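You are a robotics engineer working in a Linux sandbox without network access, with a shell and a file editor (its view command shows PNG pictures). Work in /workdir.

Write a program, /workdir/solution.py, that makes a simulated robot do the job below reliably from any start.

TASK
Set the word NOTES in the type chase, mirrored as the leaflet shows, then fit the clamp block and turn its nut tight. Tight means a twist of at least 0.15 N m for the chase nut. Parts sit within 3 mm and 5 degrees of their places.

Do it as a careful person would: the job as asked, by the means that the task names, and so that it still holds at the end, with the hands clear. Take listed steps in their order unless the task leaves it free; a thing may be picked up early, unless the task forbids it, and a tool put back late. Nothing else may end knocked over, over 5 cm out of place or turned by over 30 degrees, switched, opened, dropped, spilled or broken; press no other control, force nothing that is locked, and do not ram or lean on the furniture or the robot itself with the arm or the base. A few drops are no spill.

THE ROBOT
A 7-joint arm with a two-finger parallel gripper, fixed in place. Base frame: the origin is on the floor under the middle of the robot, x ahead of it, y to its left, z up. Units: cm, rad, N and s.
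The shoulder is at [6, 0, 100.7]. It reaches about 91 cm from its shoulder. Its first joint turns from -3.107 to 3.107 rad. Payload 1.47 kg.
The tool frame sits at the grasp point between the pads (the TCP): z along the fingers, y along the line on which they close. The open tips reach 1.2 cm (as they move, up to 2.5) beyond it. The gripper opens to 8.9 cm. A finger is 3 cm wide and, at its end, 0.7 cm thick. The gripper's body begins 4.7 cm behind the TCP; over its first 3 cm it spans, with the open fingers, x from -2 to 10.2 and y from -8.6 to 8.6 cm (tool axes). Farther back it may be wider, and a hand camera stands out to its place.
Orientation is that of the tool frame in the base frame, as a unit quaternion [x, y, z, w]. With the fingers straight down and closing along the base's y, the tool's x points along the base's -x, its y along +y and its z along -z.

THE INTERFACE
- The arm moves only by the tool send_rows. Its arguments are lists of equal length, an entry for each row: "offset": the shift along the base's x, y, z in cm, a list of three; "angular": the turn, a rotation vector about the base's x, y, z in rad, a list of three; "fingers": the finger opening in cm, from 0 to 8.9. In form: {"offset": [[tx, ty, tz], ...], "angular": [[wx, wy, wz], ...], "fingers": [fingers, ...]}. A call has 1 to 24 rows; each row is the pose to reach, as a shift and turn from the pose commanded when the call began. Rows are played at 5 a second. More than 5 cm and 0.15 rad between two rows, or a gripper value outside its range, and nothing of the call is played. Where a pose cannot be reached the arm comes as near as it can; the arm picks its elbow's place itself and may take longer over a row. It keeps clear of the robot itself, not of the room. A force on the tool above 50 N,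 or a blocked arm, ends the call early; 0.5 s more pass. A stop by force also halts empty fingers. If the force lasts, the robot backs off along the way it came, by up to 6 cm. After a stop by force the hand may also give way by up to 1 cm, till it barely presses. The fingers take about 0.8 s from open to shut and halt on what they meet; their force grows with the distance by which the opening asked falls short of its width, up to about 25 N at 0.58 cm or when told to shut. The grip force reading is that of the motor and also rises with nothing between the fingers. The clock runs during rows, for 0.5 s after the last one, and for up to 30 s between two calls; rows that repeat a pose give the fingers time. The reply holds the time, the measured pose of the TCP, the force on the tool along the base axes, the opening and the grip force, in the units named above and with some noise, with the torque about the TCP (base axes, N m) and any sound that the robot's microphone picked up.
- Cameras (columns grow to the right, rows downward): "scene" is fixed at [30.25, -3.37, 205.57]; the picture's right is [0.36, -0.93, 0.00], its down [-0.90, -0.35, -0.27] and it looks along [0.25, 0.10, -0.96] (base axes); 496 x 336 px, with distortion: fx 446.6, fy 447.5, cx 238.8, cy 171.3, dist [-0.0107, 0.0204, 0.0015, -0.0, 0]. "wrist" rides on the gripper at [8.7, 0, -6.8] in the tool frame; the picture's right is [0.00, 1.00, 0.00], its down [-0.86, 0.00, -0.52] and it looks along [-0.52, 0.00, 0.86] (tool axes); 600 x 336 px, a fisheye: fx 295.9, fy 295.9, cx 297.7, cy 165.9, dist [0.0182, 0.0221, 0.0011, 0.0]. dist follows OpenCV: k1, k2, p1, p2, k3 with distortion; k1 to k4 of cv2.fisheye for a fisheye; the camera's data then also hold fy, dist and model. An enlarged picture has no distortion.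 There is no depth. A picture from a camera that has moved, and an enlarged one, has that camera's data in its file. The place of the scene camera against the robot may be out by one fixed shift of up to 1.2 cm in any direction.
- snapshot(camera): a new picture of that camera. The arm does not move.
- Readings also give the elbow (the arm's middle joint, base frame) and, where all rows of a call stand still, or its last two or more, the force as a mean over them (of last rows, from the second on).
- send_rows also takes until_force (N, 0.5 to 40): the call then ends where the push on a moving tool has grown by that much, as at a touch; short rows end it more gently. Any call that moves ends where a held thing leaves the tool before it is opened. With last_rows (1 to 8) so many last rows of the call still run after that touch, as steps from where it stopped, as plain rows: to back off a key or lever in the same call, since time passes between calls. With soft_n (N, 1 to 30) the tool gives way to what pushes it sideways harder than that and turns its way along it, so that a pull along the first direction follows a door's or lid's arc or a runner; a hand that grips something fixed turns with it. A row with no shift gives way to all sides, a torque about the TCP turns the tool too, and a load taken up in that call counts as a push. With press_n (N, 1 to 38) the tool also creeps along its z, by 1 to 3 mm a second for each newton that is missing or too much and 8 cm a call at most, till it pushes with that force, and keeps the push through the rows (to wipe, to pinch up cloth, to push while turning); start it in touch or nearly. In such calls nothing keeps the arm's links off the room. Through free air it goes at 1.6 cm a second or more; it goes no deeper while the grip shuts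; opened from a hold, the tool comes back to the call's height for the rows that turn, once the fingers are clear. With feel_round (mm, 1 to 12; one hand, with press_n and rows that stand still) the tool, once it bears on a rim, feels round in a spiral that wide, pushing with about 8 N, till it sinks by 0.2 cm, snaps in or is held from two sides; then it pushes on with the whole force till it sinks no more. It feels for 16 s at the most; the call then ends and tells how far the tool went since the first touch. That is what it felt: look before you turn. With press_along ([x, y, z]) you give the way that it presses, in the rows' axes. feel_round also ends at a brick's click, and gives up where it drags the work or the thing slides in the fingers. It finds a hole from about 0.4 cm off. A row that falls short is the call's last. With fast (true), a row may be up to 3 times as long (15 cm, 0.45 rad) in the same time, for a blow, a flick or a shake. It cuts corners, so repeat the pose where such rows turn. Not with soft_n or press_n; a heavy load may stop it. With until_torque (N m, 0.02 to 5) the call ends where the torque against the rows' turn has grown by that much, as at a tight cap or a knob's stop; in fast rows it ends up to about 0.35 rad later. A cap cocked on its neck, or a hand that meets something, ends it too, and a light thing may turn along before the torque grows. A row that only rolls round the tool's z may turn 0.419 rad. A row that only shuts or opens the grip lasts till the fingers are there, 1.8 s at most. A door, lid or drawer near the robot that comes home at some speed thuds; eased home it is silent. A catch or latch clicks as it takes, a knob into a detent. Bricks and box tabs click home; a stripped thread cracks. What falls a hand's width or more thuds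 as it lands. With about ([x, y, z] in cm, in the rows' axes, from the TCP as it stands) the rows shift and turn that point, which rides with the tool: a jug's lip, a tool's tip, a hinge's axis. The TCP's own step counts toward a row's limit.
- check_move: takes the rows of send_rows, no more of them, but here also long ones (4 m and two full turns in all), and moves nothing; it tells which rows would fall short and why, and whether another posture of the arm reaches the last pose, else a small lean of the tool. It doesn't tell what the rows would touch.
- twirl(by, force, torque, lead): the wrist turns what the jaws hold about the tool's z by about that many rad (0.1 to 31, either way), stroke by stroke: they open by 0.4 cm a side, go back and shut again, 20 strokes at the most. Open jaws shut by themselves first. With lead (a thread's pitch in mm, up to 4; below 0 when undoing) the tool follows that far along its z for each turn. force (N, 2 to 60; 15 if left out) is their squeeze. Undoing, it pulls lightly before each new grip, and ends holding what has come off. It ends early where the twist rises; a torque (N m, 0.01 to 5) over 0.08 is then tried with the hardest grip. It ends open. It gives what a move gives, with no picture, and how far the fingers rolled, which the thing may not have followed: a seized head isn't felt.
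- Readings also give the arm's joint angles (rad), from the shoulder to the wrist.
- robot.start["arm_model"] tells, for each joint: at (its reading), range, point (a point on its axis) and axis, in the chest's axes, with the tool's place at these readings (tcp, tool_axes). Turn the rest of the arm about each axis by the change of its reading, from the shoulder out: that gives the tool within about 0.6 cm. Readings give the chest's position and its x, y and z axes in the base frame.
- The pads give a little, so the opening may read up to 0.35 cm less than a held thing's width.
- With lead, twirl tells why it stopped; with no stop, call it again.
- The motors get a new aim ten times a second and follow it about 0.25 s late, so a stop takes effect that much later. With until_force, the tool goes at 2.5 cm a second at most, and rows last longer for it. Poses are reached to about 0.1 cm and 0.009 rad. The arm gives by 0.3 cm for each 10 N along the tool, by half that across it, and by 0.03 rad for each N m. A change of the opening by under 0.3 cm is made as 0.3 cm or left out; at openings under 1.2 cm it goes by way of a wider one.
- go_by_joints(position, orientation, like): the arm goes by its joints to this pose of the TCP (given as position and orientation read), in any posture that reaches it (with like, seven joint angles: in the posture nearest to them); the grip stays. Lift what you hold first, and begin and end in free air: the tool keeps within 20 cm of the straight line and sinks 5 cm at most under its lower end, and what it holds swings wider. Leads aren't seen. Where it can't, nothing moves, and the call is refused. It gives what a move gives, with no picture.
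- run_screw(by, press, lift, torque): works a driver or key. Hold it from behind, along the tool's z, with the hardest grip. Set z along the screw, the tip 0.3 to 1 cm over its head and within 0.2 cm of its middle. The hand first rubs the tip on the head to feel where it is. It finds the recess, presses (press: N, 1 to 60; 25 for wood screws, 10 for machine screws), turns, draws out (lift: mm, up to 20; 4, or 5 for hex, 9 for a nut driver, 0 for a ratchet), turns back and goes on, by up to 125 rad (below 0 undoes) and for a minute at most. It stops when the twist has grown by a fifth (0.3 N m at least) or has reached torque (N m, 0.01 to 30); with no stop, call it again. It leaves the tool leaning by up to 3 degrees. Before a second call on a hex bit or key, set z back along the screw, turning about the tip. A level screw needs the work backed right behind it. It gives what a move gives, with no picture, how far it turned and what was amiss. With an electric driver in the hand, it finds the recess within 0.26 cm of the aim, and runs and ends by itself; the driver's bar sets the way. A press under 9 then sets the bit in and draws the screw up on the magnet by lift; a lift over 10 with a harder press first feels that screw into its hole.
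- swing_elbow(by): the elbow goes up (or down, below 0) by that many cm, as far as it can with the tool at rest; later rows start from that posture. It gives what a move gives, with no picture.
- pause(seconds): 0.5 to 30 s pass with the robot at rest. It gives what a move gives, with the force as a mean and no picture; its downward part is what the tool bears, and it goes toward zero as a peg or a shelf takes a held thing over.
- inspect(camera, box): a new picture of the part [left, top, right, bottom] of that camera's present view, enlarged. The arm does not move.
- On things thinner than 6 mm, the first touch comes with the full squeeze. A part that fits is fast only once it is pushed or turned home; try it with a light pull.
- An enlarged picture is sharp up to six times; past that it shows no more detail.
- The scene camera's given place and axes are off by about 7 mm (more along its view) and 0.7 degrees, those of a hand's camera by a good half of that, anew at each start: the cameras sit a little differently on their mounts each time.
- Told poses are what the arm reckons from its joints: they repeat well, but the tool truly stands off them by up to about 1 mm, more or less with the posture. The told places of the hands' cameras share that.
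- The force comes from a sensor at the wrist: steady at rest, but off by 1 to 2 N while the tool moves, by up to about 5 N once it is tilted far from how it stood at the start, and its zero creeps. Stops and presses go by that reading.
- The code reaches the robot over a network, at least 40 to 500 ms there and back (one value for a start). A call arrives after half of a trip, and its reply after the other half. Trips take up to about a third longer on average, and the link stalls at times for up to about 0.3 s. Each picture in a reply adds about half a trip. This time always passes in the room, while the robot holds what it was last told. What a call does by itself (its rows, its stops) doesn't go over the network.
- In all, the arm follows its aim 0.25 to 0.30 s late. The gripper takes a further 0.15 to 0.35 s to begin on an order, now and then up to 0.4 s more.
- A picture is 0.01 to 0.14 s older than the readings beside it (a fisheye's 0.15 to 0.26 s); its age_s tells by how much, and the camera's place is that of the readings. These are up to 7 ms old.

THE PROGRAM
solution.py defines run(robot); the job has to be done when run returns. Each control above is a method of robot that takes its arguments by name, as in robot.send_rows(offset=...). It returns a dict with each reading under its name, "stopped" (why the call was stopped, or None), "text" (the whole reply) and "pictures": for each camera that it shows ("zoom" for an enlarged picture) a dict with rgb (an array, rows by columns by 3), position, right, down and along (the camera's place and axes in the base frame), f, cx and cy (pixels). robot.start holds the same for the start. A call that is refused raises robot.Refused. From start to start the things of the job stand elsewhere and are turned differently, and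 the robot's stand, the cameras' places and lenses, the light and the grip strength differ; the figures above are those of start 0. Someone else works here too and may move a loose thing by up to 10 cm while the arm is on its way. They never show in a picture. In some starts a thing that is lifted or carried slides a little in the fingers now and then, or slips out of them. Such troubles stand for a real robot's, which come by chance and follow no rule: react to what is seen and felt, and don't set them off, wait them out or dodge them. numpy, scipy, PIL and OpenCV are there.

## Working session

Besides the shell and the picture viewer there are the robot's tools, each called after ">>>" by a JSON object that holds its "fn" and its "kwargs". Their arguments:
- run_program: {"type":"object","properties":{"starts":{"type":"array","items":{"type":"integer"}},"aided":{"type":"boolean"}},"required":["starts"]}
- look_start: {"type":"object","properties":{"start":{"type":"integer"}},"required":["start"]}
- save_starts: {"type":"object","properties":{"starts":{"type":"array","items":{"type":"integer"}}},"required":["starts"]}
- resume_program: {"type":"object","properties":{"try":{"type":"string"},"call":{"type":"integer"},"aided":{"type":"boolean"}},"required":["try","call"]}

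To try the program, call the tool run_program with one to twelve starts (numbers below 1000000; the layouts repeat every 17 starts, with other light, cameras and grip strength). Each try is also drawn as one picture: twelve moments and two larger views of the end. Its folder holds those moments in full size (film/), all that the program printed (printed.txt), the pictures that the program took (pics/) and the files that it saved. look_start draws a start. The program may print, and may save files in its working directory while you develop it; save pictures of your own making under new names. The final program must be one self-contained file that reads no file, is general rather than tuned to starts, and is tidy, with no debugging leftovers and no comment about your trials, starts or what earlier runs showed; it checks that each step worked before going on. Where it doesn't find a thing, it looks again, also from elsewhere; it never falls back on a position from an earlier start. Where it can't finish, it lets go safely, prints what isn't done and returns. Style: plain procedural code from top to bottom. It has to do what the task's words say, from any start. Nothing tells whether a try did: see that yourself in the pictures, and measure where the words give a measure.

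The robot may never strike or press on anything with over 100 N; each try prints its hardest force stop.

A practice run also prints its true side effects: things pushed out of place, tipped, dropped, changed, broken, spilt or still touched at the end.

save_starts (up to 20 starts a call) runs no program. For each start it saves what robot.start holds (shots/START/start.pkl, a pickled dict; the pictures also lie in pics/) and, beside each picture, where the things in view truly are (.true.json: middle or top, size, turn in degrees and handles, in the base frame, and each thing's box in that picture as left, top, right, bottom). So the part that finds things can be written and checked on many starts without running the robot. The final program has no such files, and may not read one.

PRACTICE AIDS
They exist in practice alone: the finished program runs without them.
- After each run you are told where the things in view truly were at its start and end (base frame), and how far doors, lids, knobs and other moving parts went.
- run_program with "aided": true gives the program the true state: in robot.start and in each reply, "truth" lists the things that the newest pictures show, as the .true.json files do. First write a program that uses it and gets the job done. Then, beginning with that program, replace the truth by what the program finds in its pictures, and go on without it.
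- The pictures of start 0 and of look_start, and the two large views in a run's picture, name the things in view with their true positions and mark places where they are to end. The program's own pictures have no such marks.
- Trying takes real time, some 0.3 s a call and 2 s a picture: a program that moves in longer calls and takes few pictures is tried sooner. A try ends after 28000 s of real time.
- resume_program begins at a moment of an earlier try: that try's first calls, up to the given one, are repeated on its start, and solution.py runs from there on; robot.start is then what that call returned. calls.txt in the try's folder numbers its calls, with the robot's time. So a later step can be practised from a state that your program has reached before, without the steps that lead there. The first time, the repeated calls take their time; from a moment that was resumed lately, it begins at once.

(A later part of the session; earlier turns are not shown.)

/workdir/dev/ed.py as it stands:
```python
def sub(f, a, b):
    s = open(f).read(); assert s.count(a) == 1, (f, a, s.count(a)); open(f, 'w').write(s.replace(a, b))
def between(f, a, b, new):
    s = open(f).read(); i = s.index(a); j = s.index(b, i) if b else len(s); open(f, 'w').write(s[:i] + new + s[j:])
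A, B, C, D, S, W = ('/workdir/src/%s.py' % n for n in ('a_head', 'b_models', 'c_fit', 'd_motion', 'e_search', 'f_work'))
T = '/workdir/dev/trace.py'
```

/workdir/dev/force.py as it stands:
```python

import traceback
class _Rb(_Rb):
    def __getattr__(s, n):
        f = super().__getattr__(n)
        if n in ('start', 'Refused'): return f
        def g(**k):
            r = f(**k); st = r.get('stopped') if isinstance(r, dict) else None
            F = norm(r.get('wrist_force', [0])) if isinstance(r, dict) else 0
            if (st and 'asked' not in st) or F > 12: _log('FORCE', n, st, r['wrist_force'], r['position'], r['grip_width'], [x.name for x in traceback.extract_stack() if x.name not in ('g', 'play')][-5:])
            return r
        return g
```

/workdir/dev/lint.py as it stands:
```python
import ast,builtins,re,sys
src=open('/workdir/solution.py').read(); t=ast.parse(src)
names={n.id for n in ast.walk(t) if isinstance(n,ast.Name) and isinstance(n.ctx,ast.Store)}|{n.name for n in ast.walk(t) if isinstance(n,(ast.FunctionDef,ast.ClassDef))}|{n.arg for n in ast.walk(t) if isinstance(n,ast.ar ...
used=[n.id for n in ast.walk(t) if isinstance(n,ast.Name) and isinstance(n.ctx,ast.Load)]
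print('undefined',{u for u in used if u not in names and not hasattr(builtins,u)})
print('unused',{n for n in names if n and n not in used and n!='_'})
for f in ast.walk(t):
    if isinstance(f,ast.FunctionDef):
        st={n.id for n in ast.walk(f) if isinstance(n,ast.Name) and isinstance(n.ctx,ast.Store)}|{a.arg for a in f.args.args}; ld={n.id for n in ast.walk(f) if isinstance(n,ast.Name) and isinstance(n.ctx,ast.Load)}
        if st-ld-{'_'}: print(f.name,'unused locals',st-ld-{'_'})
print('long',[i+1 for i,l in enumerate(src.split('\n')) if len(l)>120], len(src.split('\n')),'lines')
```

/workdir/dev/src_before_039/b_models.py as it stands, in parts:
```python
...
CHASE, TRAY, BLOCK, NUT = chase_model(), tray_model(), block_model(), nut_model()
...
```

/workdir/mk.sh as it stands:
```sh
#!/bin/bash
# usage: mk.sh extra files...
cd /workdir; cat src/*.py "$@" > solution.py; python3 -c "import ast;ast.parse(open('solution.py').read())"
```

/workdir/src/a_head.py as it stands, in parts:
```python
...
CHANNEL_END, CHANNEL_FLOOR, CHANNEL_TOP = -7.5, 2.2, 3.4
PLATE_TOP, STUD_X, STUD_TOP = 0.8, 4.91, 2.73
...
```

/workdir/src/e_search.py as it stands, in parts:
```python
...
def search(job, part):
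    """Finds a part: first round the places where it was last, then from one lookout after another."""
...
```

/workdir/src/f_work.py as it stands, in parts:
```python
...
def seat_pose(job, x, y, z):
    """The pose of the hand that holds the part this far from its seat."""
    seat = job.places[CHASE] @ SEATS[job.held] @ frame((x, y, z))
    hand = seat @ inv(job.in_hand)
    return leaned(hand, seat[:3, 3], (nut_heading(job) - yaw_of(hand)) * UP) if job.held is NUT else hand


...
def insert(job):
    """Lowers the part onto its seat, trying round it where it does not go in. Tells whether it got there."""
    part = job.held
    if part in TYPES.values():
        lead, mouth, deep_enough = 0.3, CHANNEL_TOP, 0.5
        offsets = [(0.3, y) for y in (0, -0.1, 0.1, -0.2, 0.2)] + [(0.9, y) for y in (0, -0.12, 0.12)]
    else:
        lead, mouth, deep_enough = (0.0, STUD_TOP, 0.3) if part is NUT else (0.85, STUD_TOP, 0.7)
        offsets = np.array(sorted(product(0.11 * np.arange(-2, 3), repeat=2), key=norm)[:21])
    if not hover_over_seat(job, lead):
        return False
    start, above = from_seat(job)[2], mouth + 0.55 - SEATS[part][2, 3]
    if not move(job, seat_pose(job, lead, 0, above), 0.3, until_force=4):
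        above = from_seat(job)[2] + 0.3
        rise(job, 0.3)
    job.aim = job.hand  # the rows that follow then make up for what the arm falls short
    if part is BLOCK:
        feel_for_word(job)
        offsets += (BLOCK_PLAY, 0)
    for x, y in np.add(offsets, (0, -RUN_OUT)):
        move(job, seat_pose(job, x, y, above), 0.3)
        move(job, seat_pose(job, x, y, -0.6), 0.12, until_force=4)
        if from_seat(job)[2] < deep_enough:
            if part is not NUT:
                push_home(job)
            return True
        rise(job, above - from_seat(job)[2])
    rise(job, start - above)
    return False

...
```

```bash
cd /workdir && ls runs/045_start119 runs/046_start119 && cat runs/045_start119/trace.txt | cut -c1-260 | head -90; cat runs/046_start119/printed.txt | cut -c1-220 | head -60; sed -n 120,229p src/b_models.py
```

```text
runs/045_start119:
calls.txt
film
film.png
pics
pics.pkl
printed.txt
solution.py
trace.txt

runs/046_start119:
calls.txt
film
film.png
printed.txt
solution.py
   5.6   ELBOW [1.262, -0.431, -0.663, 1.894, -0.262, 1.595, -2.505] [6.48, -9.1, 128.99] -> [1.079, -0.382, -0.539, 1.899, -0.194, 1.576, -2.571] [5.22, -7.23, 129.6] [0.06 0.  ]
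   8.9   joints [-0.461, -0.499, 0.513, 2.484, 0.513, 0.475, -0.37]
  11.1   ELBOW [-0.461, -0.499, 0.513, 2.484, 0.511, 0.475, -0.372] [-1.81, 6.79, 128.6] -> [-0.271, -0.463, 0.335, 2.498, 0.325, 0.436, -0.236] [-1.89, 4.01, 129.11] [0.01 0.  ]
  15.3 cal True [-0.01 -0.03 -0.11] [0.  0.2 0.3]
  21.7   joints [-0.463, -0.497, 0.513, 2.484, 0.515, 0.475, -0.377]
  23.9   ELBOW [-0.461, -0.497, 0.513, 2.484, 0.513, 0.476, -0.375] [-1.8, 6.7, 128.59] -> [-0.274, -0.463, 0.339, 2.496, 0.332, 0.438, -0.243] [-1.78, 4.01, 129.08] [0.06 0.  ]
  23.9   best_fit p4 chase 0.85 [65.76 -1.96 73.88] [  0.   -0.  -89.7]
  23.9   best_fit p5 clamp block 0.90 [ 75.5  -20.36  74.21] [-0.  -0.  27.8]
  23.9   best_fit p6 type T 0.92 [71.4  32.65 74.2 ] [ -0.   -0.  -77.9]
  23.9   best_fit p7 type H 0.97 [72.41 27.61 74.44] [ -0.   -0.  -77.4]
  23.9   best_fit p8 type E 0.93 [64.34 33.43 74.51] [ -0.    0.  -77.5]
  23.9   best_fit p9 type M 0.97 [65.42 28.59 74.49] [ -0.   -0.  -77.5]
  23.9   best_fit p10 nut 1.00 [ 67.96 -15.84  73.89] [ 0.  0. -0.]
  23.9   best_fit p11 type O 0.97 [66.51 23.7  74.53] [ -0.    0.  -77.6]
  23.9   best_fit p12 type S 0.94 [73.47 22.7  74.51] [ -0.   -0.  -77.2]
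  23.9   best_fit p13 type N 0.99 [67.63 18.88 74.43] [ -0.    0.  102.5]
  39.8   joints [-0.014, -0.494, 0.51, 2.478, 0.522, 0.483, -0.386]
  42.8   ELBOW [-0.012, -0.496, 0.511, 2.48, 0.522, 0.483, -0.382] [-3.89, 2.69, 128.61] -> [0.166, -0.463, 0.344, 2.492, 0.349, 0.449, -0.258] [-2.79, 0.3, 129.11] [0.05 0.01]
  42.8   best_fit p15 type E 0.15 [61.81 58.3  73.93] [-0.   0.  90.5]
  49.6   joints [0.108, -0.487, -0.475, 2.484, -0.468, 0.471, 0.335]
  50.6   best_fit p3 tray 0.96 [69.33 26.64 73.84] [  0.   -0.  -77.4]
  50.6 tray [69.31 26.61 73.91] [  0.   -0.  -77.4]
  58.5   joints [-0.072, 0.211, 0.063, 1.925, -0.017, 1.005, -2.381]
  63.8   best_fit p17 chase 0.90 [65.83 -2.02 74.  ] [ -0.  -0. -90.]
  63.8   best_fit p18 chase 0.86 [65.77 -2.   74.  ] [ -0.  -0. -90.]
  63.8 chase [65.79 -1.98 73.96] [  0.   0. -90.] cal [-0.01  0.04 -0.12] [0.3 0.2 0.3]
  67.7   best_fit p19 type S 0.96 [73.58 22.8  74.5 ] [  0.   -0.  101.8]
  75.6 pick type S True 1.92
  75.6   hand p20 [0.95 0.96 0.96 0.96 0.96 0.96 0.96] [-0.05 -0.   -0.  ] [-0.2  0.   0.6] 1.92
  78.9   hand p21 [0.93 0.95 0.95 0.95 0.95 0.95 0.95] [ 0. -0. -0.] [-0.  0.  0.] 1.92
  78.9   chase p21 [0.77 0.77] [-0.   -0.01  0.  ] [0.  0.  0.1]
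  86.8 FORCE send_rows stopped in row 1: the force on the tool passed its limit at 50 N (the readings are from after the stop); the commanded pose is now the measured one [-1.0, 0.4, 4.4] [65.61, 3.42, 80.15] 1.92 ['insert', 'push_home', 'rise', 'rise', 'move'
  88.0   PLAY short stopped in row 1: the force on the tool passed its limit at 50 N (the readings are from after the stop); the commanded pose is now the measured one [0.16 0.  ] [-1.0, 0.4, 4.4] [0.08, 0.614, -0.03, 1.677, 0.028, 0.845, -1.525]
  88.0   TEXT ['stopped in row 1: the force on the tool passed its limit at 50 N (the readings are from after the stop); the commanded pose is now the measured one']
  88.0 FORCE send_rows stopped in row 2: the force on the tool passed its limit at 50 N (the readings are from after the stop); the commanded pose is now the measured one [1.1, 0.3, -0.8] [65.56, 3.4, 80.2] 1.92 ['set_word', 'set_part', 'insert', 'push_home', 
  89.0   PLAY short stopped in row 2: the force on the tool passed its limit at 50 N (the readings are from after the stop); the commanded pose is now the measured one [0.75 0.  ] [1.1, 0.3, -0.8] [0.08, 0.614, -0.03, 1.679, 0.028, 0.846, -1.525]
  89.0   TEXT ['stopped in row 2: the force on the tool passed its limit at 50 N (the readings are from after the stop); the commanded pose is now the measured one']
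  89.0 FORCE send_rows stopped in row 1: the force on the tool passed its limit at 50 N (the readings are from after the stop); the commanded pose is now the measured one [-2.3, 0.1, 5.1] [65.56, 3.34, 80.15] 1.92 ['set_word', 'set_part', 'insert', 'push_home'
  89.6   PLAY short stopped in row 1: the force on the tool passed its limit at 50 N (the readings are from after the stop); the commanded pose is now the measured one [0.82 0.  ] [-2.3, 0.1, 5.1] [0.079, 0.614, -0.03, 1.681, 0.028, 0.845, -1.525]
  89.6   TEXT ['stopped in row 1: the force on the tool passed its limit at 50 N (the readings are from after the stop); the commanded pose is now the measured one']
  89.6 FORCE send_rows stopped in row 3: the force on the tool passed its limit at 50 N (the readings are from after the stop); the commanded pose is now the measured one [-0.1, 0.8, -0.2] [65.55, 3.32, 80.2] 1.92 ['set_word', 'set_part', 'insert', 'push_home'
  90.7   PLAY short stopped in row 3: the force on the tool passed its limit at 50 N (the readings are from after the stop); the commanded pose is now the measured one [0.83 0.  ] [-0.1, 0.8, -0.2] [0.079, 0.611, -0.03, 1.682, 0.028, 0.845, -1.527]
  90.7   TEXT ['stopped in row 3: the force on the tool passed its limit at 50 N (the readings are from after the stop); the commanded pose is now the measured one']
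  90.7 insert True [ 0.38 -0.2   0.09]
  94.0   chase p22 [0.43 0.77] [ 0.   -0.15  0.  ] [0.  0.  0.5]
  94.0   NOT AT SEAT p22 type S [0.95] False
 106.2   ELBOW [0.606, 0.604, -0.679, 1.658, 0.431, 1.031, 1.81] [24.3, 8.71, 122.5] -> [0.524, 0.569, -0.571, 1.663, 0.353, 1.011, 1.855] [24.31, 7.31, 123.0] [0.06 0.  ]
 106.2   ANYWAY [23, 24, 25] type S [65.56  4.91 77.46] 0.95 mid [65.54  4.44 77.39] up [0.01 0.01 1.  ] z [-0.01  0.01  1.  ]
 135.0   best_fit p26 type S 0.94 [65.55  4.53 76.43] [ 0.  -0.  89.8]
 143.1 pick type S True 1.89
 143.1   hand p27 [0.9  0.94 0.94 0.94 0.94 0.94 0.94] [-0.01  0.02 -0.  ] [ 0.5 -0.   0.7] 1.89
 145.1   hand p28 [0.9  0.95 0.95 0.95 0.95 0.95 0.95] [ 0. -0. -0.] [-0.  -0.  -0.2] 1.89
 145.1   chase p28 [0.76 0.76] [0.   0.01 0.  ] [0. 0. 0.]
 156.6 insert True [-0.08  0.    0.11]
 159.9   chase p29 [0.81 0.81] [ 0.01 -0.01  0.  ] [0.  0.  0.1]
 159.9   seat p29 type S [0.95] [ 0.   -0.03  0.  ] [ 0.  -0.  -0.8]
 159.9 seated type S [ 0.   -0.03  0.  ] [ 0.  -0.  -0.8]
 164.7   joints [0.237, -0.009, 0.279, 2.545, -0.03, -0.054, 0.028]
 166.6   best_fit p31 type H 0.99 [72.51 27.7  74.52] [  0.   -0.  102.5]
 166.6   best_fit p32 type T 0.96 [71.45 32.56 74.46] [ -0.    0.  -77.6]
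 166.6   best_fit p33 type O 0.99 [66.61 23.88 74.6 ] [  0.    0.  -77.4]
 166.6   best_fit p34 type M 0.94 [65.55 28.71 74.53] [  0.    0.  -77.2]
 166.6   best_fit p35 type N 0.99 [67.71 18.99 74.51] [  0.   -0.  102.7]
 166.6   best_fit p36 type E 0.99 [64.45 33.54 74.66] [  0.    0.  -77.1]
 166.6   best_fit p37 type T 0.39 [61.19 35.3  73.87] [ -0.   -0.  121.3]
 166.6   best_fit p38 type T 0.31 [62.26 28.86 73.86] [ 0.   0.  -4.2]
 180.2   best_fit p39 type E 0.99 [64.43 33.58 74.5 ] [  0.    0.  -77.7]
 188.2 pick type E True 1.89
 188.2   hand p40 [0.99 0.99 0.99 0.99 0.99 0.99 0.99] [ 0.   -0.01  0.  ] [-0.4  0.  -0.1] 1.89
 192.2   hand p41 [0.93 0.93 0.93 0.93 0.93 0.93 0.93] [-0.01 -0.    0.  ] [0.1 0.  0.2] 1.89
 192.2   chase p41 [0.78 0.78] [-0.02  0.04 -0.  ] [0.  0.  0.1]
 196.3 FORCE send_rows stopped in row 17: the force on the tool passed its limit at 50 N (the readings are from after the stop); the commanded pose is now the measured one [0.1, 0.1, 0.6] [65.59, 2.25, 80.23] 1.89 ['run', 'set_word', 'set_part', 'insert', 'mov
 200.2   PLAY short stopped in row 17: the force on the tool passed its limit at 50 N (the readings are from after the stop); the commanded pose is now the measured one [0.69 0.  ] [0.1, 0.1, 0.6] [-0.407, 0.686, 0.538, 1.672, -0.428, 0.894, -1.286]
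 200.2   TEXT ['stopped in row 17: the force on the tool passed its limit at 50 N (the readings are from after the stop); the commanded pose is now the measured one']
 200.2 FORCE send_rows stopped in row 1: the force on the tool passed its limit at 50 N (the readings are from after the stop); the commanded pose is now the measured one [-0.3, 0.3, 1.4] [65.58, 2.23, 80.16] 1.89 ['insert', 'push_home', 'rise', 'rise', 'move'
 200.8   PLAY short stopped in row 1: the force on the tool passed its limit at 50 N (the readings are from after the stop); the commanded pose is now the measured one [0.13 0.  ] [-0.3, 0.3, 1.4] [-0.407, 0.688, 0.538, 1.674, -0.429, 0.892, -1.286]
 200.8   TEXT ['stopped in row 1: the force on the tool passed its limit at 50 N (the readings are from after the stop); the commanded pose is now the measured one']
 200.8 FORCE send_rows stopped in row 1: the force on the tool passed its limit at 50 N (the readings are from after the stop); the commanded pose is now the measured one [-0.5, -0.1, 1.5] [65.54, 2.21, 80.15] 1.89 ['set_word', 'set_part', 'insert', 'push_home
 202.1   PLAY short stopped in row 1: the force on the tool passed its limit at 50 N (the readings are from after the stop); the commanded pose is now the measured one [0.74 0.  ] [-0.5, -0.1, 1.5] [-0.407, 0.686, 0.538, 1.674, -0.428, 0.894, -1.286]
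 202.1   TEXT ['stopped in row 1: the force on the tool passed its limit at 50 N (the readings are from after the stop); the commanded pose is now the measured one']
 203.4 FORCE send_rows stopped in row 1: the force on the tool passed its limit at 50 N (the readings are from after the stop); the commanded pose is now the measured one [-2.7, 1.1, 7.7] [65.45, 2.26, 80.14] 1.89 ['set_word', 'set_part', 'insert', 'push_home'
 204.6   PLAY short stopped in row 1: the force on the tool passed its limit at 50 N (the readings are from after the stop); the commanded pose is now the measured one [0.71 0.  ] [-2.7, 1.1, 7.7] [-0.408, 0.684, 0.539, 1.677, -0.428, 0.894, -1.286]
 204.6   TEXT ['stopped in row 1: the force on the tool passed its limit at 50 N (the readings are from after the stop); the commanded pose is now the measured one']
 204.6 insert True [ 0.24 -0.14  0.  ]
 204.6 FORCE send_rows stopped in row 1: the force on the tool passed its limit at 50 N (the readings are from after the stop); the commanded pose is now the measured one [0.2, 0.4, 0.7] [65.42, 2.19, 80.15] 2.92 ['set_word', 'set_part', 'leave_at_seat', 'let_
 205.4   PLAY short stopped in row 1: the force on the tool passed its limit at 50 N (the readings are from after the stop); the commanded pose is now the measured one [0.08 0.  ] [0.2, 0.4, 0.7] [-0.408, 0.684, 0.538, 1.677, -0.428, 0.892, -1.286]
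 205.4   TEXT ['stopped in row 1: the force on the tool passed its limit at 50 N (the readings are from after the stop); the commanded pose is now the measured one']
 207.1   chase p42 [0.53 0.72] [ 0.   -0.11  0.  ] [0.  0.  0.2]
 207.1   NOT AT SEAT p42 type E [0.98] False
 211.0   ELBOW [-0.476, 0.599, 0.691, 1.667, -0.435, 1.028, -1.799] [25.21, -6.12, 122.61] -> [-0.009, 0.494, 0.11, 1.679, -0.061, 0.97, -2.033] [24.49, 0.42, 124.0] [0.09 0.01]
start 83.1 [65.71, 3.48, 81.64] [-0.4, 0.3, -0.4] [-0.06, -0.05, 0.0] 1.92 27.7 
down 86.6 [65.72, 3.37, 80.16] [0.5, 0.1, 0.1] [-0.01, -0.07, -0.02] 1.92 27.7 stopped in row 15: the force on the tool passed its limit at
still 87.2 [65.68, 3.4, 80.15] [-4.9, 1.8, 8.7] [-0.37, 0.03, -0.04] 1.92 28.0 stopped in row 1: the force on the tool passed its limit at 
still 88.1 [65.72, 3.36, 80.18] [0.3, 0.0, 0.1] [0.0, 0.02, 0.0] 1.92 28.5 stopped in row 2: the force on the tool passed its limit at 
still 89.1 [65.7, 3.4, 80.33] [0.5, 0.5, 0.1] [-0.06, 0.04, -0.02] 1.92 28.3 stopped in row 3: the force on the tool passed its limit at 
up 90.0 [65.71, 3.3, 80.23] [0.0, 0.0, 0.6] [-0.01, -0.03, -0.01] 1.92 28.2 stopped in row 2: the force on the tool passed its limit at 
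up 90.8 [65.68, 3.29, 80.2] [0.7, 0.0, 0.1] [0.0, 0.1, -0.01] 1.92 27.6 stopped in row 1: the force on the tool passed its limit at 
up 91.8 [65.65, 3.33, 80.34] [0.3, 0.7, 0.8] [-0.07, 0.03, -0.01] 1.92 27.2 stopped in row 2: the force on the tool passed its limit at 
down 92.9 [65.65, 3.28, 80.21] [0.1, 0.5, 0.9] [-0.08, -0.03, 0.0] 1.92 28.1 stopped in row 3: the force on the tool passed its limit at 
down 93.9 [65.66, 3.28, 80.2] [0.2, 0.6, 0.4] [-0.1, 0.02, 0.0] 1.92 28.1 stopped in row 3: the force on the tool passed its limit at 
down 95.9 [65.58, 3.24, 80.2] [0.4, 0.4, 0.4] [-0.09, 0.04, -0.01] 1.92 27.7 stopped in row 3: the force on the tool passed its limit at 
down 97.0 [65.55, 3.22, 80.17] [-0.4, 0.1, 0.3] [-0.02, -0.06, 0.0] 1.92 28.2 stopped in row 3: the force on the tool passed its limit at 
down 97.9 [65.55, 3.23, 80.19] [0.7, 0.3, 0.4] [-0.06, 0.07, 0.0] 1.92 27.7 stopped in row 2: the force on the tool passed its limit at 
down 98.7 [65.53, 3.24, 80.25] [-0.7, 0.5, 0.4] [-0.09, -0.08, 0.0] 1.92 28.3 stopped in row 1: the force on the tool passed its limit at 
up 99.6 [65.54, 3.2, 80.18] [0.4, 0.6, -0.6] [-0.08, 0.06, -0.01] 1.92 28.3 stopped in row 2: the force on the tool passed its limit at 
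up 100.5 [65.52, 3.19, 80.19] [0.3, 0.4, -0.4] [-0.07, 0.04, -0.01] 1.92 27.9 stopped in row 2: the force on the tool passed its limit at 
up 101.8 [65.5, 3.24, 80.2] [0.3, 0.0, -0.8] [-0.01, 0.05, -0.01] 1.92 27.3 
up 103.0 [65.49, 3.23, 80.32] [0.2, 0.0, -0.9] [-0.01, 0.03, -0.01] 1.92 28.1 
up 104.3 [65.49, 3.23, 80.36] [-0.1, 0.1, -1.1] [-0.01, -0.01, -0.01] 1.92 27.9 
up 105.5 [65.49, 3.22, 80.46] [0.2, 0.0, -1.1] [-0.01, 0.04, -0.01] 1.92 27.8 
    tongue = (BLOCK_FACE + 0.1, -BLOCK_FACE, -half, half, 0, TONGUE_TOP)
    edges = box_edges(head, 0.04) + [e[e[:, 0] > head[1]] for e in box_edges(tongue, 0.02)]
    edges += loop_edges(circle(HOLE_X, 0.37), TONGUE_TOP)
    return model("clamp block", [head, tongue], edges)


def bore_edges():
    mouth = circle(0, 0.328, 28)
    return loop_edges(mouth, NUT_HEIGHT, -1) + loop_edges(mouth, 0, -1, (0, 0, -1))


def nut_model():
    """A knurled disc with a boss underneath."""
    rim = circle(0, NUT_RADIUS, 48)
    edges = [edge((*a, z), (*b, z), (*(a + b), 0), (0, 0, facing)) for a, b in zip(rim, np.roll(rim, -1, axis=0))
             for z, facing in ((BOSS_HEIGHT, -1), (NUT_HEIGHT, 1))]
    edges += bore_edges() + loop_edges(circle(0, BOSS_RADIUS), 0, 0, (0, 0, -1))
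    disc = [(-x, x, -y, y, BOSS_HEIGHT, NUT_HEIGHT) for x, y in ((0.62, 1.1), (1.16, 0.45), (0.88, 0.88))]
    return model("nut", disc + [(-0.6, 0.6, -0.6, 0.6, 0, BOSS_HEIGHT)], edges)


def tip_of(opening):
    """How far the finger tips stand beyond the TCP; they swing on an arc."""
    return np.interp(opening, (1.9, 3.3, 4.5, 6.0, 7.5, 8.9), (TIP + 0.04, 2.49, 2.375, 2.135, 1.76, 1.25))


def finger_model(opening):
    """The edges of both fingers that the hand camera sees, with the origin between their tips."""
    edges = []
    for side in (-1, 1):
        pad, back, rib = (side * (opening / 2 + d) for d in (0.006, 0.705, 1.4))
        edges += [edge(a, b, (1, -side, -1), None, bright, 0.05) for a, b, bright in (
            ((1.6, back, -0.22), (1.6, back, -1.2), (0, side, 0)),
            ((1.6, back - side * 0.4, -0.12), (1.6, back - side * 0.08, -0.12), (0, 0, 1)),
            ((-1, pad, 0), (1, pad, 0), (0, -side, 0)),
            ((-1.466, pad, -3.1), (-1.466, pad, -0.7), (0, -side, 0)),
            ((0.8, rib, -1.2), (0.8, rib, -2.2), (0, side, 0)),
            ((0.8, rib - side * 0.35, -1.024), (0.8, rib - side * 0.08, -1.024), (0, 0, 1)))]
    return model("fingers", [(0,) * 6], edges)


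def finger_boxes(opening, margin=0.0):
    """The solid of the fingers in the tool frame: pads, ribs and links."""
    tip = tip_of(opening)
    shapes = ((-1.5, 1.6, 0.7, -7, 0), (-0.8, 0.8, 1.4, -4, -1), (-1.6, 1.75, 3.6, -8, -3.5))
    return [(low - margin, high + margin, *sorted(side * (opening / 2 + np.array([-margin, thick + margin]))),
             tip + back, tip + front + margin)
            for side in (-1, 1) for low, high, thick, back, front in shapes]


def hand_points(opening):
    """Points all over the hand and the wrist, in the tool frame, closer together on the fingers."""
    span = opening / 2 + 4.4
    body = [(-2, 2, -span, span, -9, -4.7), (2, 10.2, -4.8, 4.8, -9, -4.7), (-4, 4.5, -5, 5, -20, -9),
            (-7, 7, -7, 7, -29, -20)]
    return np.vstack([lattice(box, 0.6 if box[5] > 0 else 1.8) for box in finger_boxes(opening)]
                     + [lattice(box, 3.5) for box in body])


def lowest(part, pose):
    return min(apply(pose, corners(box))[:, 2].min() for box in part.boxes)


def lying(part, turn):
    """The part, turned so, on a level surface at the origin."""
    pose = frame(turn=turn)
    return shifted(pose, (*-apply(pose, part.middle)[:2], -lowest(part, pose)))


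def rests(part):
    """The ways in which a part can lie, each with the number of turns that it takes to stand it up."""
    ways = [(0, 0, 0), (1, 0, -90)]
    if part is not NUT:
        ways += [(1, 90, 0), (1, -90, 0)]
    ways += [(1.5, 0, -112), (2, 0, 154.4)] if part is BLOCK else [(1, 0, 90), (2, 0, 180)]
    return [(turns, lying(part, np.radians((x, y, 0)))) for turns, x, y in ways]


def nearest_rest(part, pose):
    """The turns that the part needs from this pose, and the pose as it would be on a level surface."""
    turns, rest = max(RESTS[part], key=lambda way: way[1][2, :3] @ pose[2, :3])
    up = pose[:3, :3] @ rest[2, :3]
    return turns, leaned(pose, apply(pose, part.middle), unit(np.cross(up, UP)) * np.arccos(min(up[2], 1)))


def upright(pose):
    return pose[2, 2] > 0.99


def seats():
    """Where each part sits in the chase, in the order in which they go in."""
    places, filled = {}, CHANNEL_END
    for letter in reversed(WORD):
        places[TYPES[letter]] = frame((filled + TYPE_WIDTH[letter] / 2, 0, CHANNEL_FLOOR + 0.2))
        filled += TYPE_WIDTH[letter] + 0.02
    places[BLOCK] = frame((STUD_X - HOLE_X - BLOCK_PLAY, 0, PLATE_TOP + 0.2))
    places[NUT] = frame((STUD_X, 0, STUD_TOP - 0.45))
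    return places


TYPES = {letter: type_model(letter) for letter in TYPE_WIDTH}
CHASE, TRAY, BLOCK, NUT = chase_model(), tray_model(), block_model(), nut_model()
BORE = model("bore", NUT.boxes, bore_edges())
BRASS = [*TYPES.values(), NUT]
TWO_WAY_TYPES = [TYPES[letter] for letter in "NOSH"]
SEATS = seats()
PAD = np.array([(x, 0, TIP - back) for x in np.arange(-1.45, 1.5, PAD_CELL) for back in np.arange(0.05, 2, PAD_CELL)])
HAND_CORNERS = np.vstack([corners(box) for box in finger_boxes(2) + [(-2, 11.2, -5, 5, -9, -4.7)]])
RESTS = {part: rests(part) for part in [*BRASS, BLOCK]}
```

```bash
cd /workdir && grep -l "passed its limit" runs/*/calls.txt runs/*/trace.txt runs/*/printed.txt 2>/dev/null; head -5 runs/044_start119/calls.txt; python3 - <<'E'
import glob,re,numpy as np
Z={}
for f in sorted(glob.glob('runs/0[2-4]*/trace.txt')):
    part=None
    for l in open(f):
        m=re.search(r'pick (.*) True',l)
        if m: part=m.group(1)
        m=re.search(r'insert True \[(.*)\]',l)
        if m and part:
            Z.setdefault(part if not part.startswith('type') else 'type',[]).append([float(x) for x in m.group(1).split()])
for k,v in Z.items():
    v=np.array(v); print(k,len(v),'z pct',np.percentile(v[:,2],[0,1,5,25,50,75,95,99,100]).round(2),'x',np.percentile(v[:,0],[0,5,50,95,100]).round(2))
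E
```

```text
runs/017_start17/trace.txt
runs/045_start119/trace.txt
runs/046_start119/printed.txt
1 3.4 s send_rows
2 4.5 s send_rows
3 5.6 s swing_elbow
4 8.9 s go_by_joints
5 10.0 s send_rows
type 218 z pct [-0.13 -0.11 -0.07  0.01  0.05  0.08  0.21  0.33  0.56] x [-0.14 -0.1  -0.02  0.15  0.44]
clamp block 41 z pct [-0.17 -0.16 -0.14 -0.09  0.01  0.04  0.18  0.35  0.43] x [-0.06 -0.05  0.    0.04  0.06]
nut 56 z pct [-0.65 -0.64 -0.64 -0.6  -0.02  0.1   0.14  0.16  0.18] x [-0.2  -0.11 -0.02  0.03  0.05]
```

```bash
cd /workdir && grep -il "hardest" -r runs --include=*.txt | head; ls runs/044_start119; cat runs/044_start119/printed.txt; grep -c . runs/*/trace.txt | wc -l; grep "passed its limit" runs/017_start17/trace.txt | cut -c1-250; grep -n -B6 -A3 "passed its limit" runs/017_start17/trace.txt | cut -c1-200 | head -40
```

```text
runs/030_start5/trace.txt
runs/017_start17/trace.txt
runs/030_start7/trace.txt
calls.txt
film
film.png
pics
printed.txt
solution.py
The type O is not where it was seen.
NOTES is set and clamped; the nut took 0.29 N m.
67
 248.6   PLAY short stopped in row 10: the force on the tool passed its limit at 50 N (the readings are from after the stop); the commanded pose is now the measured one [0.59 0.01] [-2.2, 0.4, 5.7] [0.199, 0.635, -0.199, 1.655, 0.161, 0.871, -1.632]
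 248.6   TEXT ['stops so far: 1, the hardest at 50 N', 'stopped in row 10: the force on the tool passed its limit at 50 N (the readings are from after the stop); the commanded pose is now the measured one']
56- 224.5   best_fit p47 type E 0.98 [46.02 44.21 73.97] [  0.    0.  -42.3]
57- 233.0 pick type E True 1.89
58- 233.0   hand p48 [0.92 0.93 0.92 0.93] [-0.02  0.    0.  ] [-0.1 -0.   0. ] 1.89
59- 240.1   ELBOW [0.541, 0.681, -0.639, 1.623, 0.468, 1.0, -1.817] [26.19, 8.5, 120.79] -> [0.208, 0.585, -0.211, 1.641, 0.15, 0.934, -1.627] [26.19, 3.1, 122.29] [0.04 0.01]
60- 240.1   hand p49 [0.88 0.88 0.89 0.89] [-0. -0. -0.] [ 0.1 -0.   0.1] 1.89
61- 240.1   chase p49 [0.7 0.7] [-0.06 -0.02  0.  ] [0.  0.  0.3]
62: 248.6   PLAY short stopped in row 10: the force on the tool passed its limit at 50 N (the readings are from after the stop); the commanded pose is now the measured one [0.59 0.01] [-2.2, 0.4, 5.7]
63: 248.6   TEXT ['stops so far: 1, the hardest at 50 N', 'stopped in row 10: the force on the tool passed its limit at 50 N (the readings are from after the stop); the commanded pose is now the measu
64- 248.6 insert True [0.35 0.02 0.08]
65- 250.0   TEXT ['stops so far: 1, the hardest at 50 N']
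66- 252.9   TEXT ['stops so far: 1, the hardest at 50 N', "stopped in row 10: the force on the tool changed by as much as was asked; the commanded pose now lies on the row's line, as far along as the 
```

```bash
cd /workdir && cp src/f_work.py dev/f_work_043.py && python3 - <<'E'
exec(open('dev/ed.py').read())
sub(W,'''        lead, mouth, deep_enough = 0.3, CHANNEL_TOP, 0.5
''','''        lead, mouth, deep_enough = 0.3, CHANNEL_TOP, 0.55
        bottom = 0.18  # a type is slid along just clear of the channel's floor
''')
sub(W,'''        lead, mouth, deep_enough = (0.0, STUD_TOP, 0.3) if part is NUT else (0.85, STUD_TOP, 0.7)
''','''        lead, mouth, deep_enough = (0.0, STUD_TOP, 0.3) if part is NUT else (0.85, STUD_TOP, 0.7)
        bottom = -0.6
''')
sub(W,'seat_pose(job, x, y, -0.6), 0.12','seat_pose(job, x, y, bottom), 0.12')
E
diff dev/f_work_043.py src/f_work.py; ./mk.sh dev/trace.py dev/force.py; cat dev/tr.sh
```

```text
293c293,294
<         lead, mouth, deep_enough = 0.3, CHANNEL_TOP, 0.5
---
>         lead, mouth, deep_enough = 0.3, CHANNEL_TOP, 0.55
>         bottom = 0.18  # a type is slid along just clear of the channel's floor
296a298
>         bottom = -0.6
310c312
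<         move(job, seat_pose(job, x, y, -0.6), 0.12, until_force=4)
---
>         move(job, seat_pose(job, x, y, bottom), 0.12, until_force=4)
#!/bin/bash
# compact trace; third argument "all" keeps routine lines
for d in /workdir/runs/$1; do echo "== $(basename $d)"
if [ "$3" = all ]; then grep -v "best_fit\|  hand p\|  chase p\|  joints\|ELBOW\|  seat p" $d/trace.txt | cut -c1-${2:-200}
else grep -v "best_fit\|  hand p\|  chase p\|  joints\|ELBOW\|  seat p\| cal \|tray \|pick .* True\|insert True\|seated \|all there\|^real\|JOINTS FAILED" $d/trace.txt | tr -s ' ' | cut -c1-${2:-200}; fi
done
```

>>> {"fn": "run_program", "kwargs": {"starts": [119,17,5]}}

```text
start 119: the program ran to its end; ended at 548 s after 266 calls; force stops 0; side effects: none; picture: runs/047_start119/film.png
truly, at the start (base frame, cm): letter s type middle [73.6, 22.7, 75.7], turned -77.0 degrees; letter e type middle [64.5, 33.5, 75.7], turned -77.0 degrees; letter t type middle [71.4, 32.5, 75.7], turned -77.0 degrees; letter o type middle [66.6, 23.7, 75.7], turned -77.0 degrees; letter n type middle [67.7, 18.9, 75.7], turned -77.0 degrees; clamp block middle [75.7, -20.6, 75.5], turned 28.0 degrees; chase nut middle [68.0, -15.9, 74.7], turned 85.0 degrees; letter m type middle [65.5, 28.6, 75.7], turned -77.0 degrees; type chase middle [65.8, -2.0, 75.8], turned -90.0 degrees; type tray middle [69.3, 26.9, 74.5], turned -77.0 degrees; letter h type middle [72.5, 27.6, 75.7], turned -77.0 degrees
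truly, at the end (base frame, cm): letter s type middle [65.8, 4.9, 77.6], turned -90.0 degrees; letter e type middle [65.8, 3.5, 77.6], turned -90.0 degrees; letter t type middle [65.8, 2.1, 77.6], turned -90.0 degrees; letter o type middle [65.8, 0.4, 77.6], turned -90.0 degrees; letter n type middle [65.8, -1.4, 77.6], turned -90.0 degrees; clamp block middle [65.7, -5.4, 76.5], turned -90.0 degrees; chase nut middle [65.8, -7.0, 76.5], turned 71.0 degrees; type chase middle [65.8, -2.0, 75.8], turned -90.0 degrees; leaflet middle [93.2, 0.1, 87.3], turned -91.0 degrees; type tray middle [69.3, 26.9, 74.5], turned -77.0 degrees; letter h type middle [72.5, 27.6, 75.7], turned -77.0 degrees; letter m type middle [65.5, 28.6, 75.7], turned -77.0 degrees
NOTES is set and clamped; the nut took 0.30 N m.

start 17: the program ran to its end; ended at 685 s after 304 calls; force stops 0; side effects: none; picture: runs/047_start17/film.png
truly, at the start (base frame, cm): letter s type middle [73.6, 22.7, 75.7], turned -77.0 degrees; letter e type middle [64.5, 33.5, 75.7], turned -77.0 degrees; letter t type middle [71.4, 32.5, 75.7], turned -77.0 degrees; letter o type middle [66.6, 23.7, 75.7], turned -77.0 degrees; letter n type middle [67.7, 18.9, 75.7], turned -77.0 degrees; clamp block middle [75.7, -20.6, 75.5], turned 28.0 degrees; chase nut middle [68.0, -15.9, 74.7], turned 85.0 degrees; letter m type middle [65.5, 28.6, 75.7], turned -77.0 degrees; type tray middle [69.3, 26.9, 74.5], turned -77.0 degrees; letter h type middle [72.5, 27.6, 75.7], turned -77.0 degrees
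truly, at the end (base frame, cm): letter s type middle [65.8, 4.9, 77.6], turned -90.0 degrees; letter e type middle [65.8, 3.5, 77.6], turned -90.0 degrees; letter t type middle [65.8, 2.1, 77.6], turned -90.0 degrees; letter o type middle [65.8, 0.4, 77.6], turned -90.0 degrees; letter n type middle [65.7, -1.4, 77.6], turned -90.0 degrees; clamp block middle [65.7, -5.4, 76.5], turned -90.0 degrees; chase nut middle [65.8, -7.0, 76.5], turned 70.0 degrees; type chase middle [65.8, -2.0, 75.8], turned -90.0 degrees; leaflet middle [93.2, 0.1, 87.3], turned -91.0 degrees; type tray middle [69.3, 26.9, 74.5], turned -77.0 degrees; letter h type middle [72.5, 27.6, 75.7], turned -77.0 degrees; letter m type middle [65.5, 28.6, 75.7], turned -77.0 degrees
The type E is not where it was seen.
NOTES is set and clamped; the nut took 0.31 N m.

start 5: the program ran to its end; ended at 555 s after 273 calls; force stops 0; side effects: none; picture: runs/047_start5/film.png
truly, at the start (base frame, cm): letter s type middle [59.3, 17.0, 75.7], turned -59.0 degrees; letter e type middle [47.2, 24.3, 75.7], turned -59.0 degrees; letter t type middle [54.2, 25.5, 75.7], turned -59.0 degrees; letter o type middle [52.4, 15.7, 75.7], turned -59.0 degrees; letter n type middle [54.9, 11.4, 75.7], turned -59.0 degrees; clamp block middle [62.1, -28.2, 75.5], turned -139.0 degrees; chase nut middle [49.9, -10.0, 74.7], turned 16.0 degrees; type chase middle [60.8, -7.0, 75.8], turned -90.0 degrees; letter m type middle [49.8, 20.0, 75.7], turned -59.0 degrees; type tray middle [53.9, 19.5, 74.5], turned -59.0 degrees
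truly, at the end (base frame, cm): letter s type middle [60.8, -0.1, 77.6], turned -90.0 degrees; letter e type middle [60.8, -1.5, 77.6], turned -90.0 degrees; letter t type middle [60.8, -2.9, 77.6], turned -90.0 degrees; letter o type middle [60.8, -4.6, 77.6], turned -90.0 degrees; letter n type middle [60.8, -6.4, 77.6], turned -90.0 degrees; clamp block middle [60.8, -10.4, 76.5], turned -90.0 degrees; chase nut middle [60.7, -12.0, 76.5], turned 13.0 degrees; type chase middle [60.8, -7.0, 75.8], turned -90.0 degrees; leaflet middle [83.2, -0.9, 87.3], turned -76.0 degrees; type tray middle [53.9, 19.5, 74.5], turned -59.0 degrees; letter h type middle [56.7, 21.2, 75.7], turned -59.0 degrees; letter m type middle [49.8, 20.0, 75.7], turned -59.0 degrees
NOTES is set and clamped; the nut took 0.26 N m.
```

```bash
cd /workdir && ls runs | tail -5 && for d in runs/047_*; do echo == $d; grep "insert\|seated\|FORCE\|RETRY\|NOT AT\|SLIP\|twist" $d/trace.txt | cut -c1-170; done
```

```text
045_start119
046_start119
047_start119
047_start17
047_start5
== runs/047_start119
  90.9 insert True [-0.02 -0.02  0.25]
  94.2 seated type S [-0.08  0.02  0.  ] [ 0.  -0.  -0.1]
 123.0 insert True [-0.03 -0.    0.21]
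 126.3 seated type E [ 0.01 -0.02 -0.  ] [-0.   0.   1.3]
 155.4 insert True [-0.07 -0.02  0.3 ]
 158.7 seated type T [-0.05  0.01  0.  ] [-0.   0.   0.7]
 186.1 insert True [-0.05  0.    0.24]
 189.6 seated type O [-0.02 -0.04 -0.01] [ 0.   0.  -0.4]
 227.9 insert True [-0.    0.01  0.28]
 231.0 seated type N [ 0.02  0.01 -0.01] [ 0.   0.  -0.1]
 286.7 insert True [ 0.01 -0.02 -0.06]
 290.0 seated clamp block [-0.04 -0.06  0.  ] [-0.   0.   0.6]
 312.8   RETRY [-0.05 -0.    0.54]
 318.1 insert True [-0.08 -0.02  0.14]
 321.6 seated nut [ 0.01 -0.    0.  ] [-0.  0. -0.]
 526.0 twist 0.300 turns 6.00 0.29/2.32
== runs/047_start17
 117.7 insert True [0.05 0.01 0.24]
 121.1 seated type S [-0.02 -0.    0.  ] [ 0.   0.  -0.5]
 207.4 insert True [-0.02  0.    0.22]
 211.2 seated type E [-0.04 -0.03 -0.  ] [-0.   0.   0.4]
 242.8 insert True [-0.02 -0.02  0.27]
 246.4 seated type T [-0.03 -0.   -0.  ] [-0.   0.  -0.3]
 288.3 insert True [ 0.04 -0.04  0.24]
 292.0 seated type O [-0.03  0.03  0.  ] [ 0.  -0.   0.3]
 333.1 insert True [ 0.05 -0.03  0.19]
 336.8 seated type N [-0.   -0.04 -0.01] [-0.   0.   0.2]
 412.7 insert True [ 0.02 -0.01 -0.07]
 416.3 seated clamp block [-0.06 -0.02 -0.  ] [-0.   0.  -0.3]
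 441.9 insert True [-0.08 -0.01  0.13]
 445.5 seated nut [-0.01 -0.01 -0.01] [0. 0. 0.]
 660.8 twist 0.310 turns 6.02 0.32/2.39
== runs/047_start5
 108.3 insert True [-0.    0.02  0.25]
 111.6 seated type S [ 0.04  0.01 -0.  ] [0. 0. 1.]
 139.9 insert True [-0.06 -0.04  0.25]
 143.2 seated type E [-0.03 -0.03 -0.  ] [-0.   0.  -0.4]
 171.4 insert True [-0.04 -0.01  0.2 ]
 174.7 seated type T [-0.05 -0.02  0.  ] [-0.   0.  -0.2]
 213.0 insert True [ 0.   -0.06  0.2 ]
 216.3 seated type O [-0.01 -0.03 -0.  ] [ 0.   0.  -0.1]
 242.4 insert True [-0.03 -0.05  0.27]
 245.8 seated type N [ 0.01  0.03 -0.01] [ 0.   0.  -0.1]
 297.8 insert True [ 0.01 -0.01  0.04]
 301.1 seated clamp block [-0.05 -0.02 -0.  ] [0.  0.  0.4]
 323.7 insert True [-0.07 -0.07  0.11]
 327.0 seated nut [ 0. -0. -0.] [-0.  0.  0.]
 533.2 twist 0.260 turns 6.03 0.24/2.30
```

```bash
cd /workdir && ./mk.sh && python3 dev/lint.py && cp solution.py dev/candidate_048.py && md5sum solution.py && wc -l solution.py && grep -n "open(\|pickle\|truth\|import " solution.py
```

```text
undefined set()
unused {'tangent', 'run'}
long [] 1694 lines
b86b10941170aa5ba6f606de5cfab58c  solution.py
1693 solution.py
9:from dataclasses import dataclass
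10:from itertools import product
11:from types import SimpleNamespace
13:import cv2
14:import numpy as np
15:from numpy.linalg import inv, norm
16:from scipy import ndimage
17:from scipy.spatial.transform import Rotation
```

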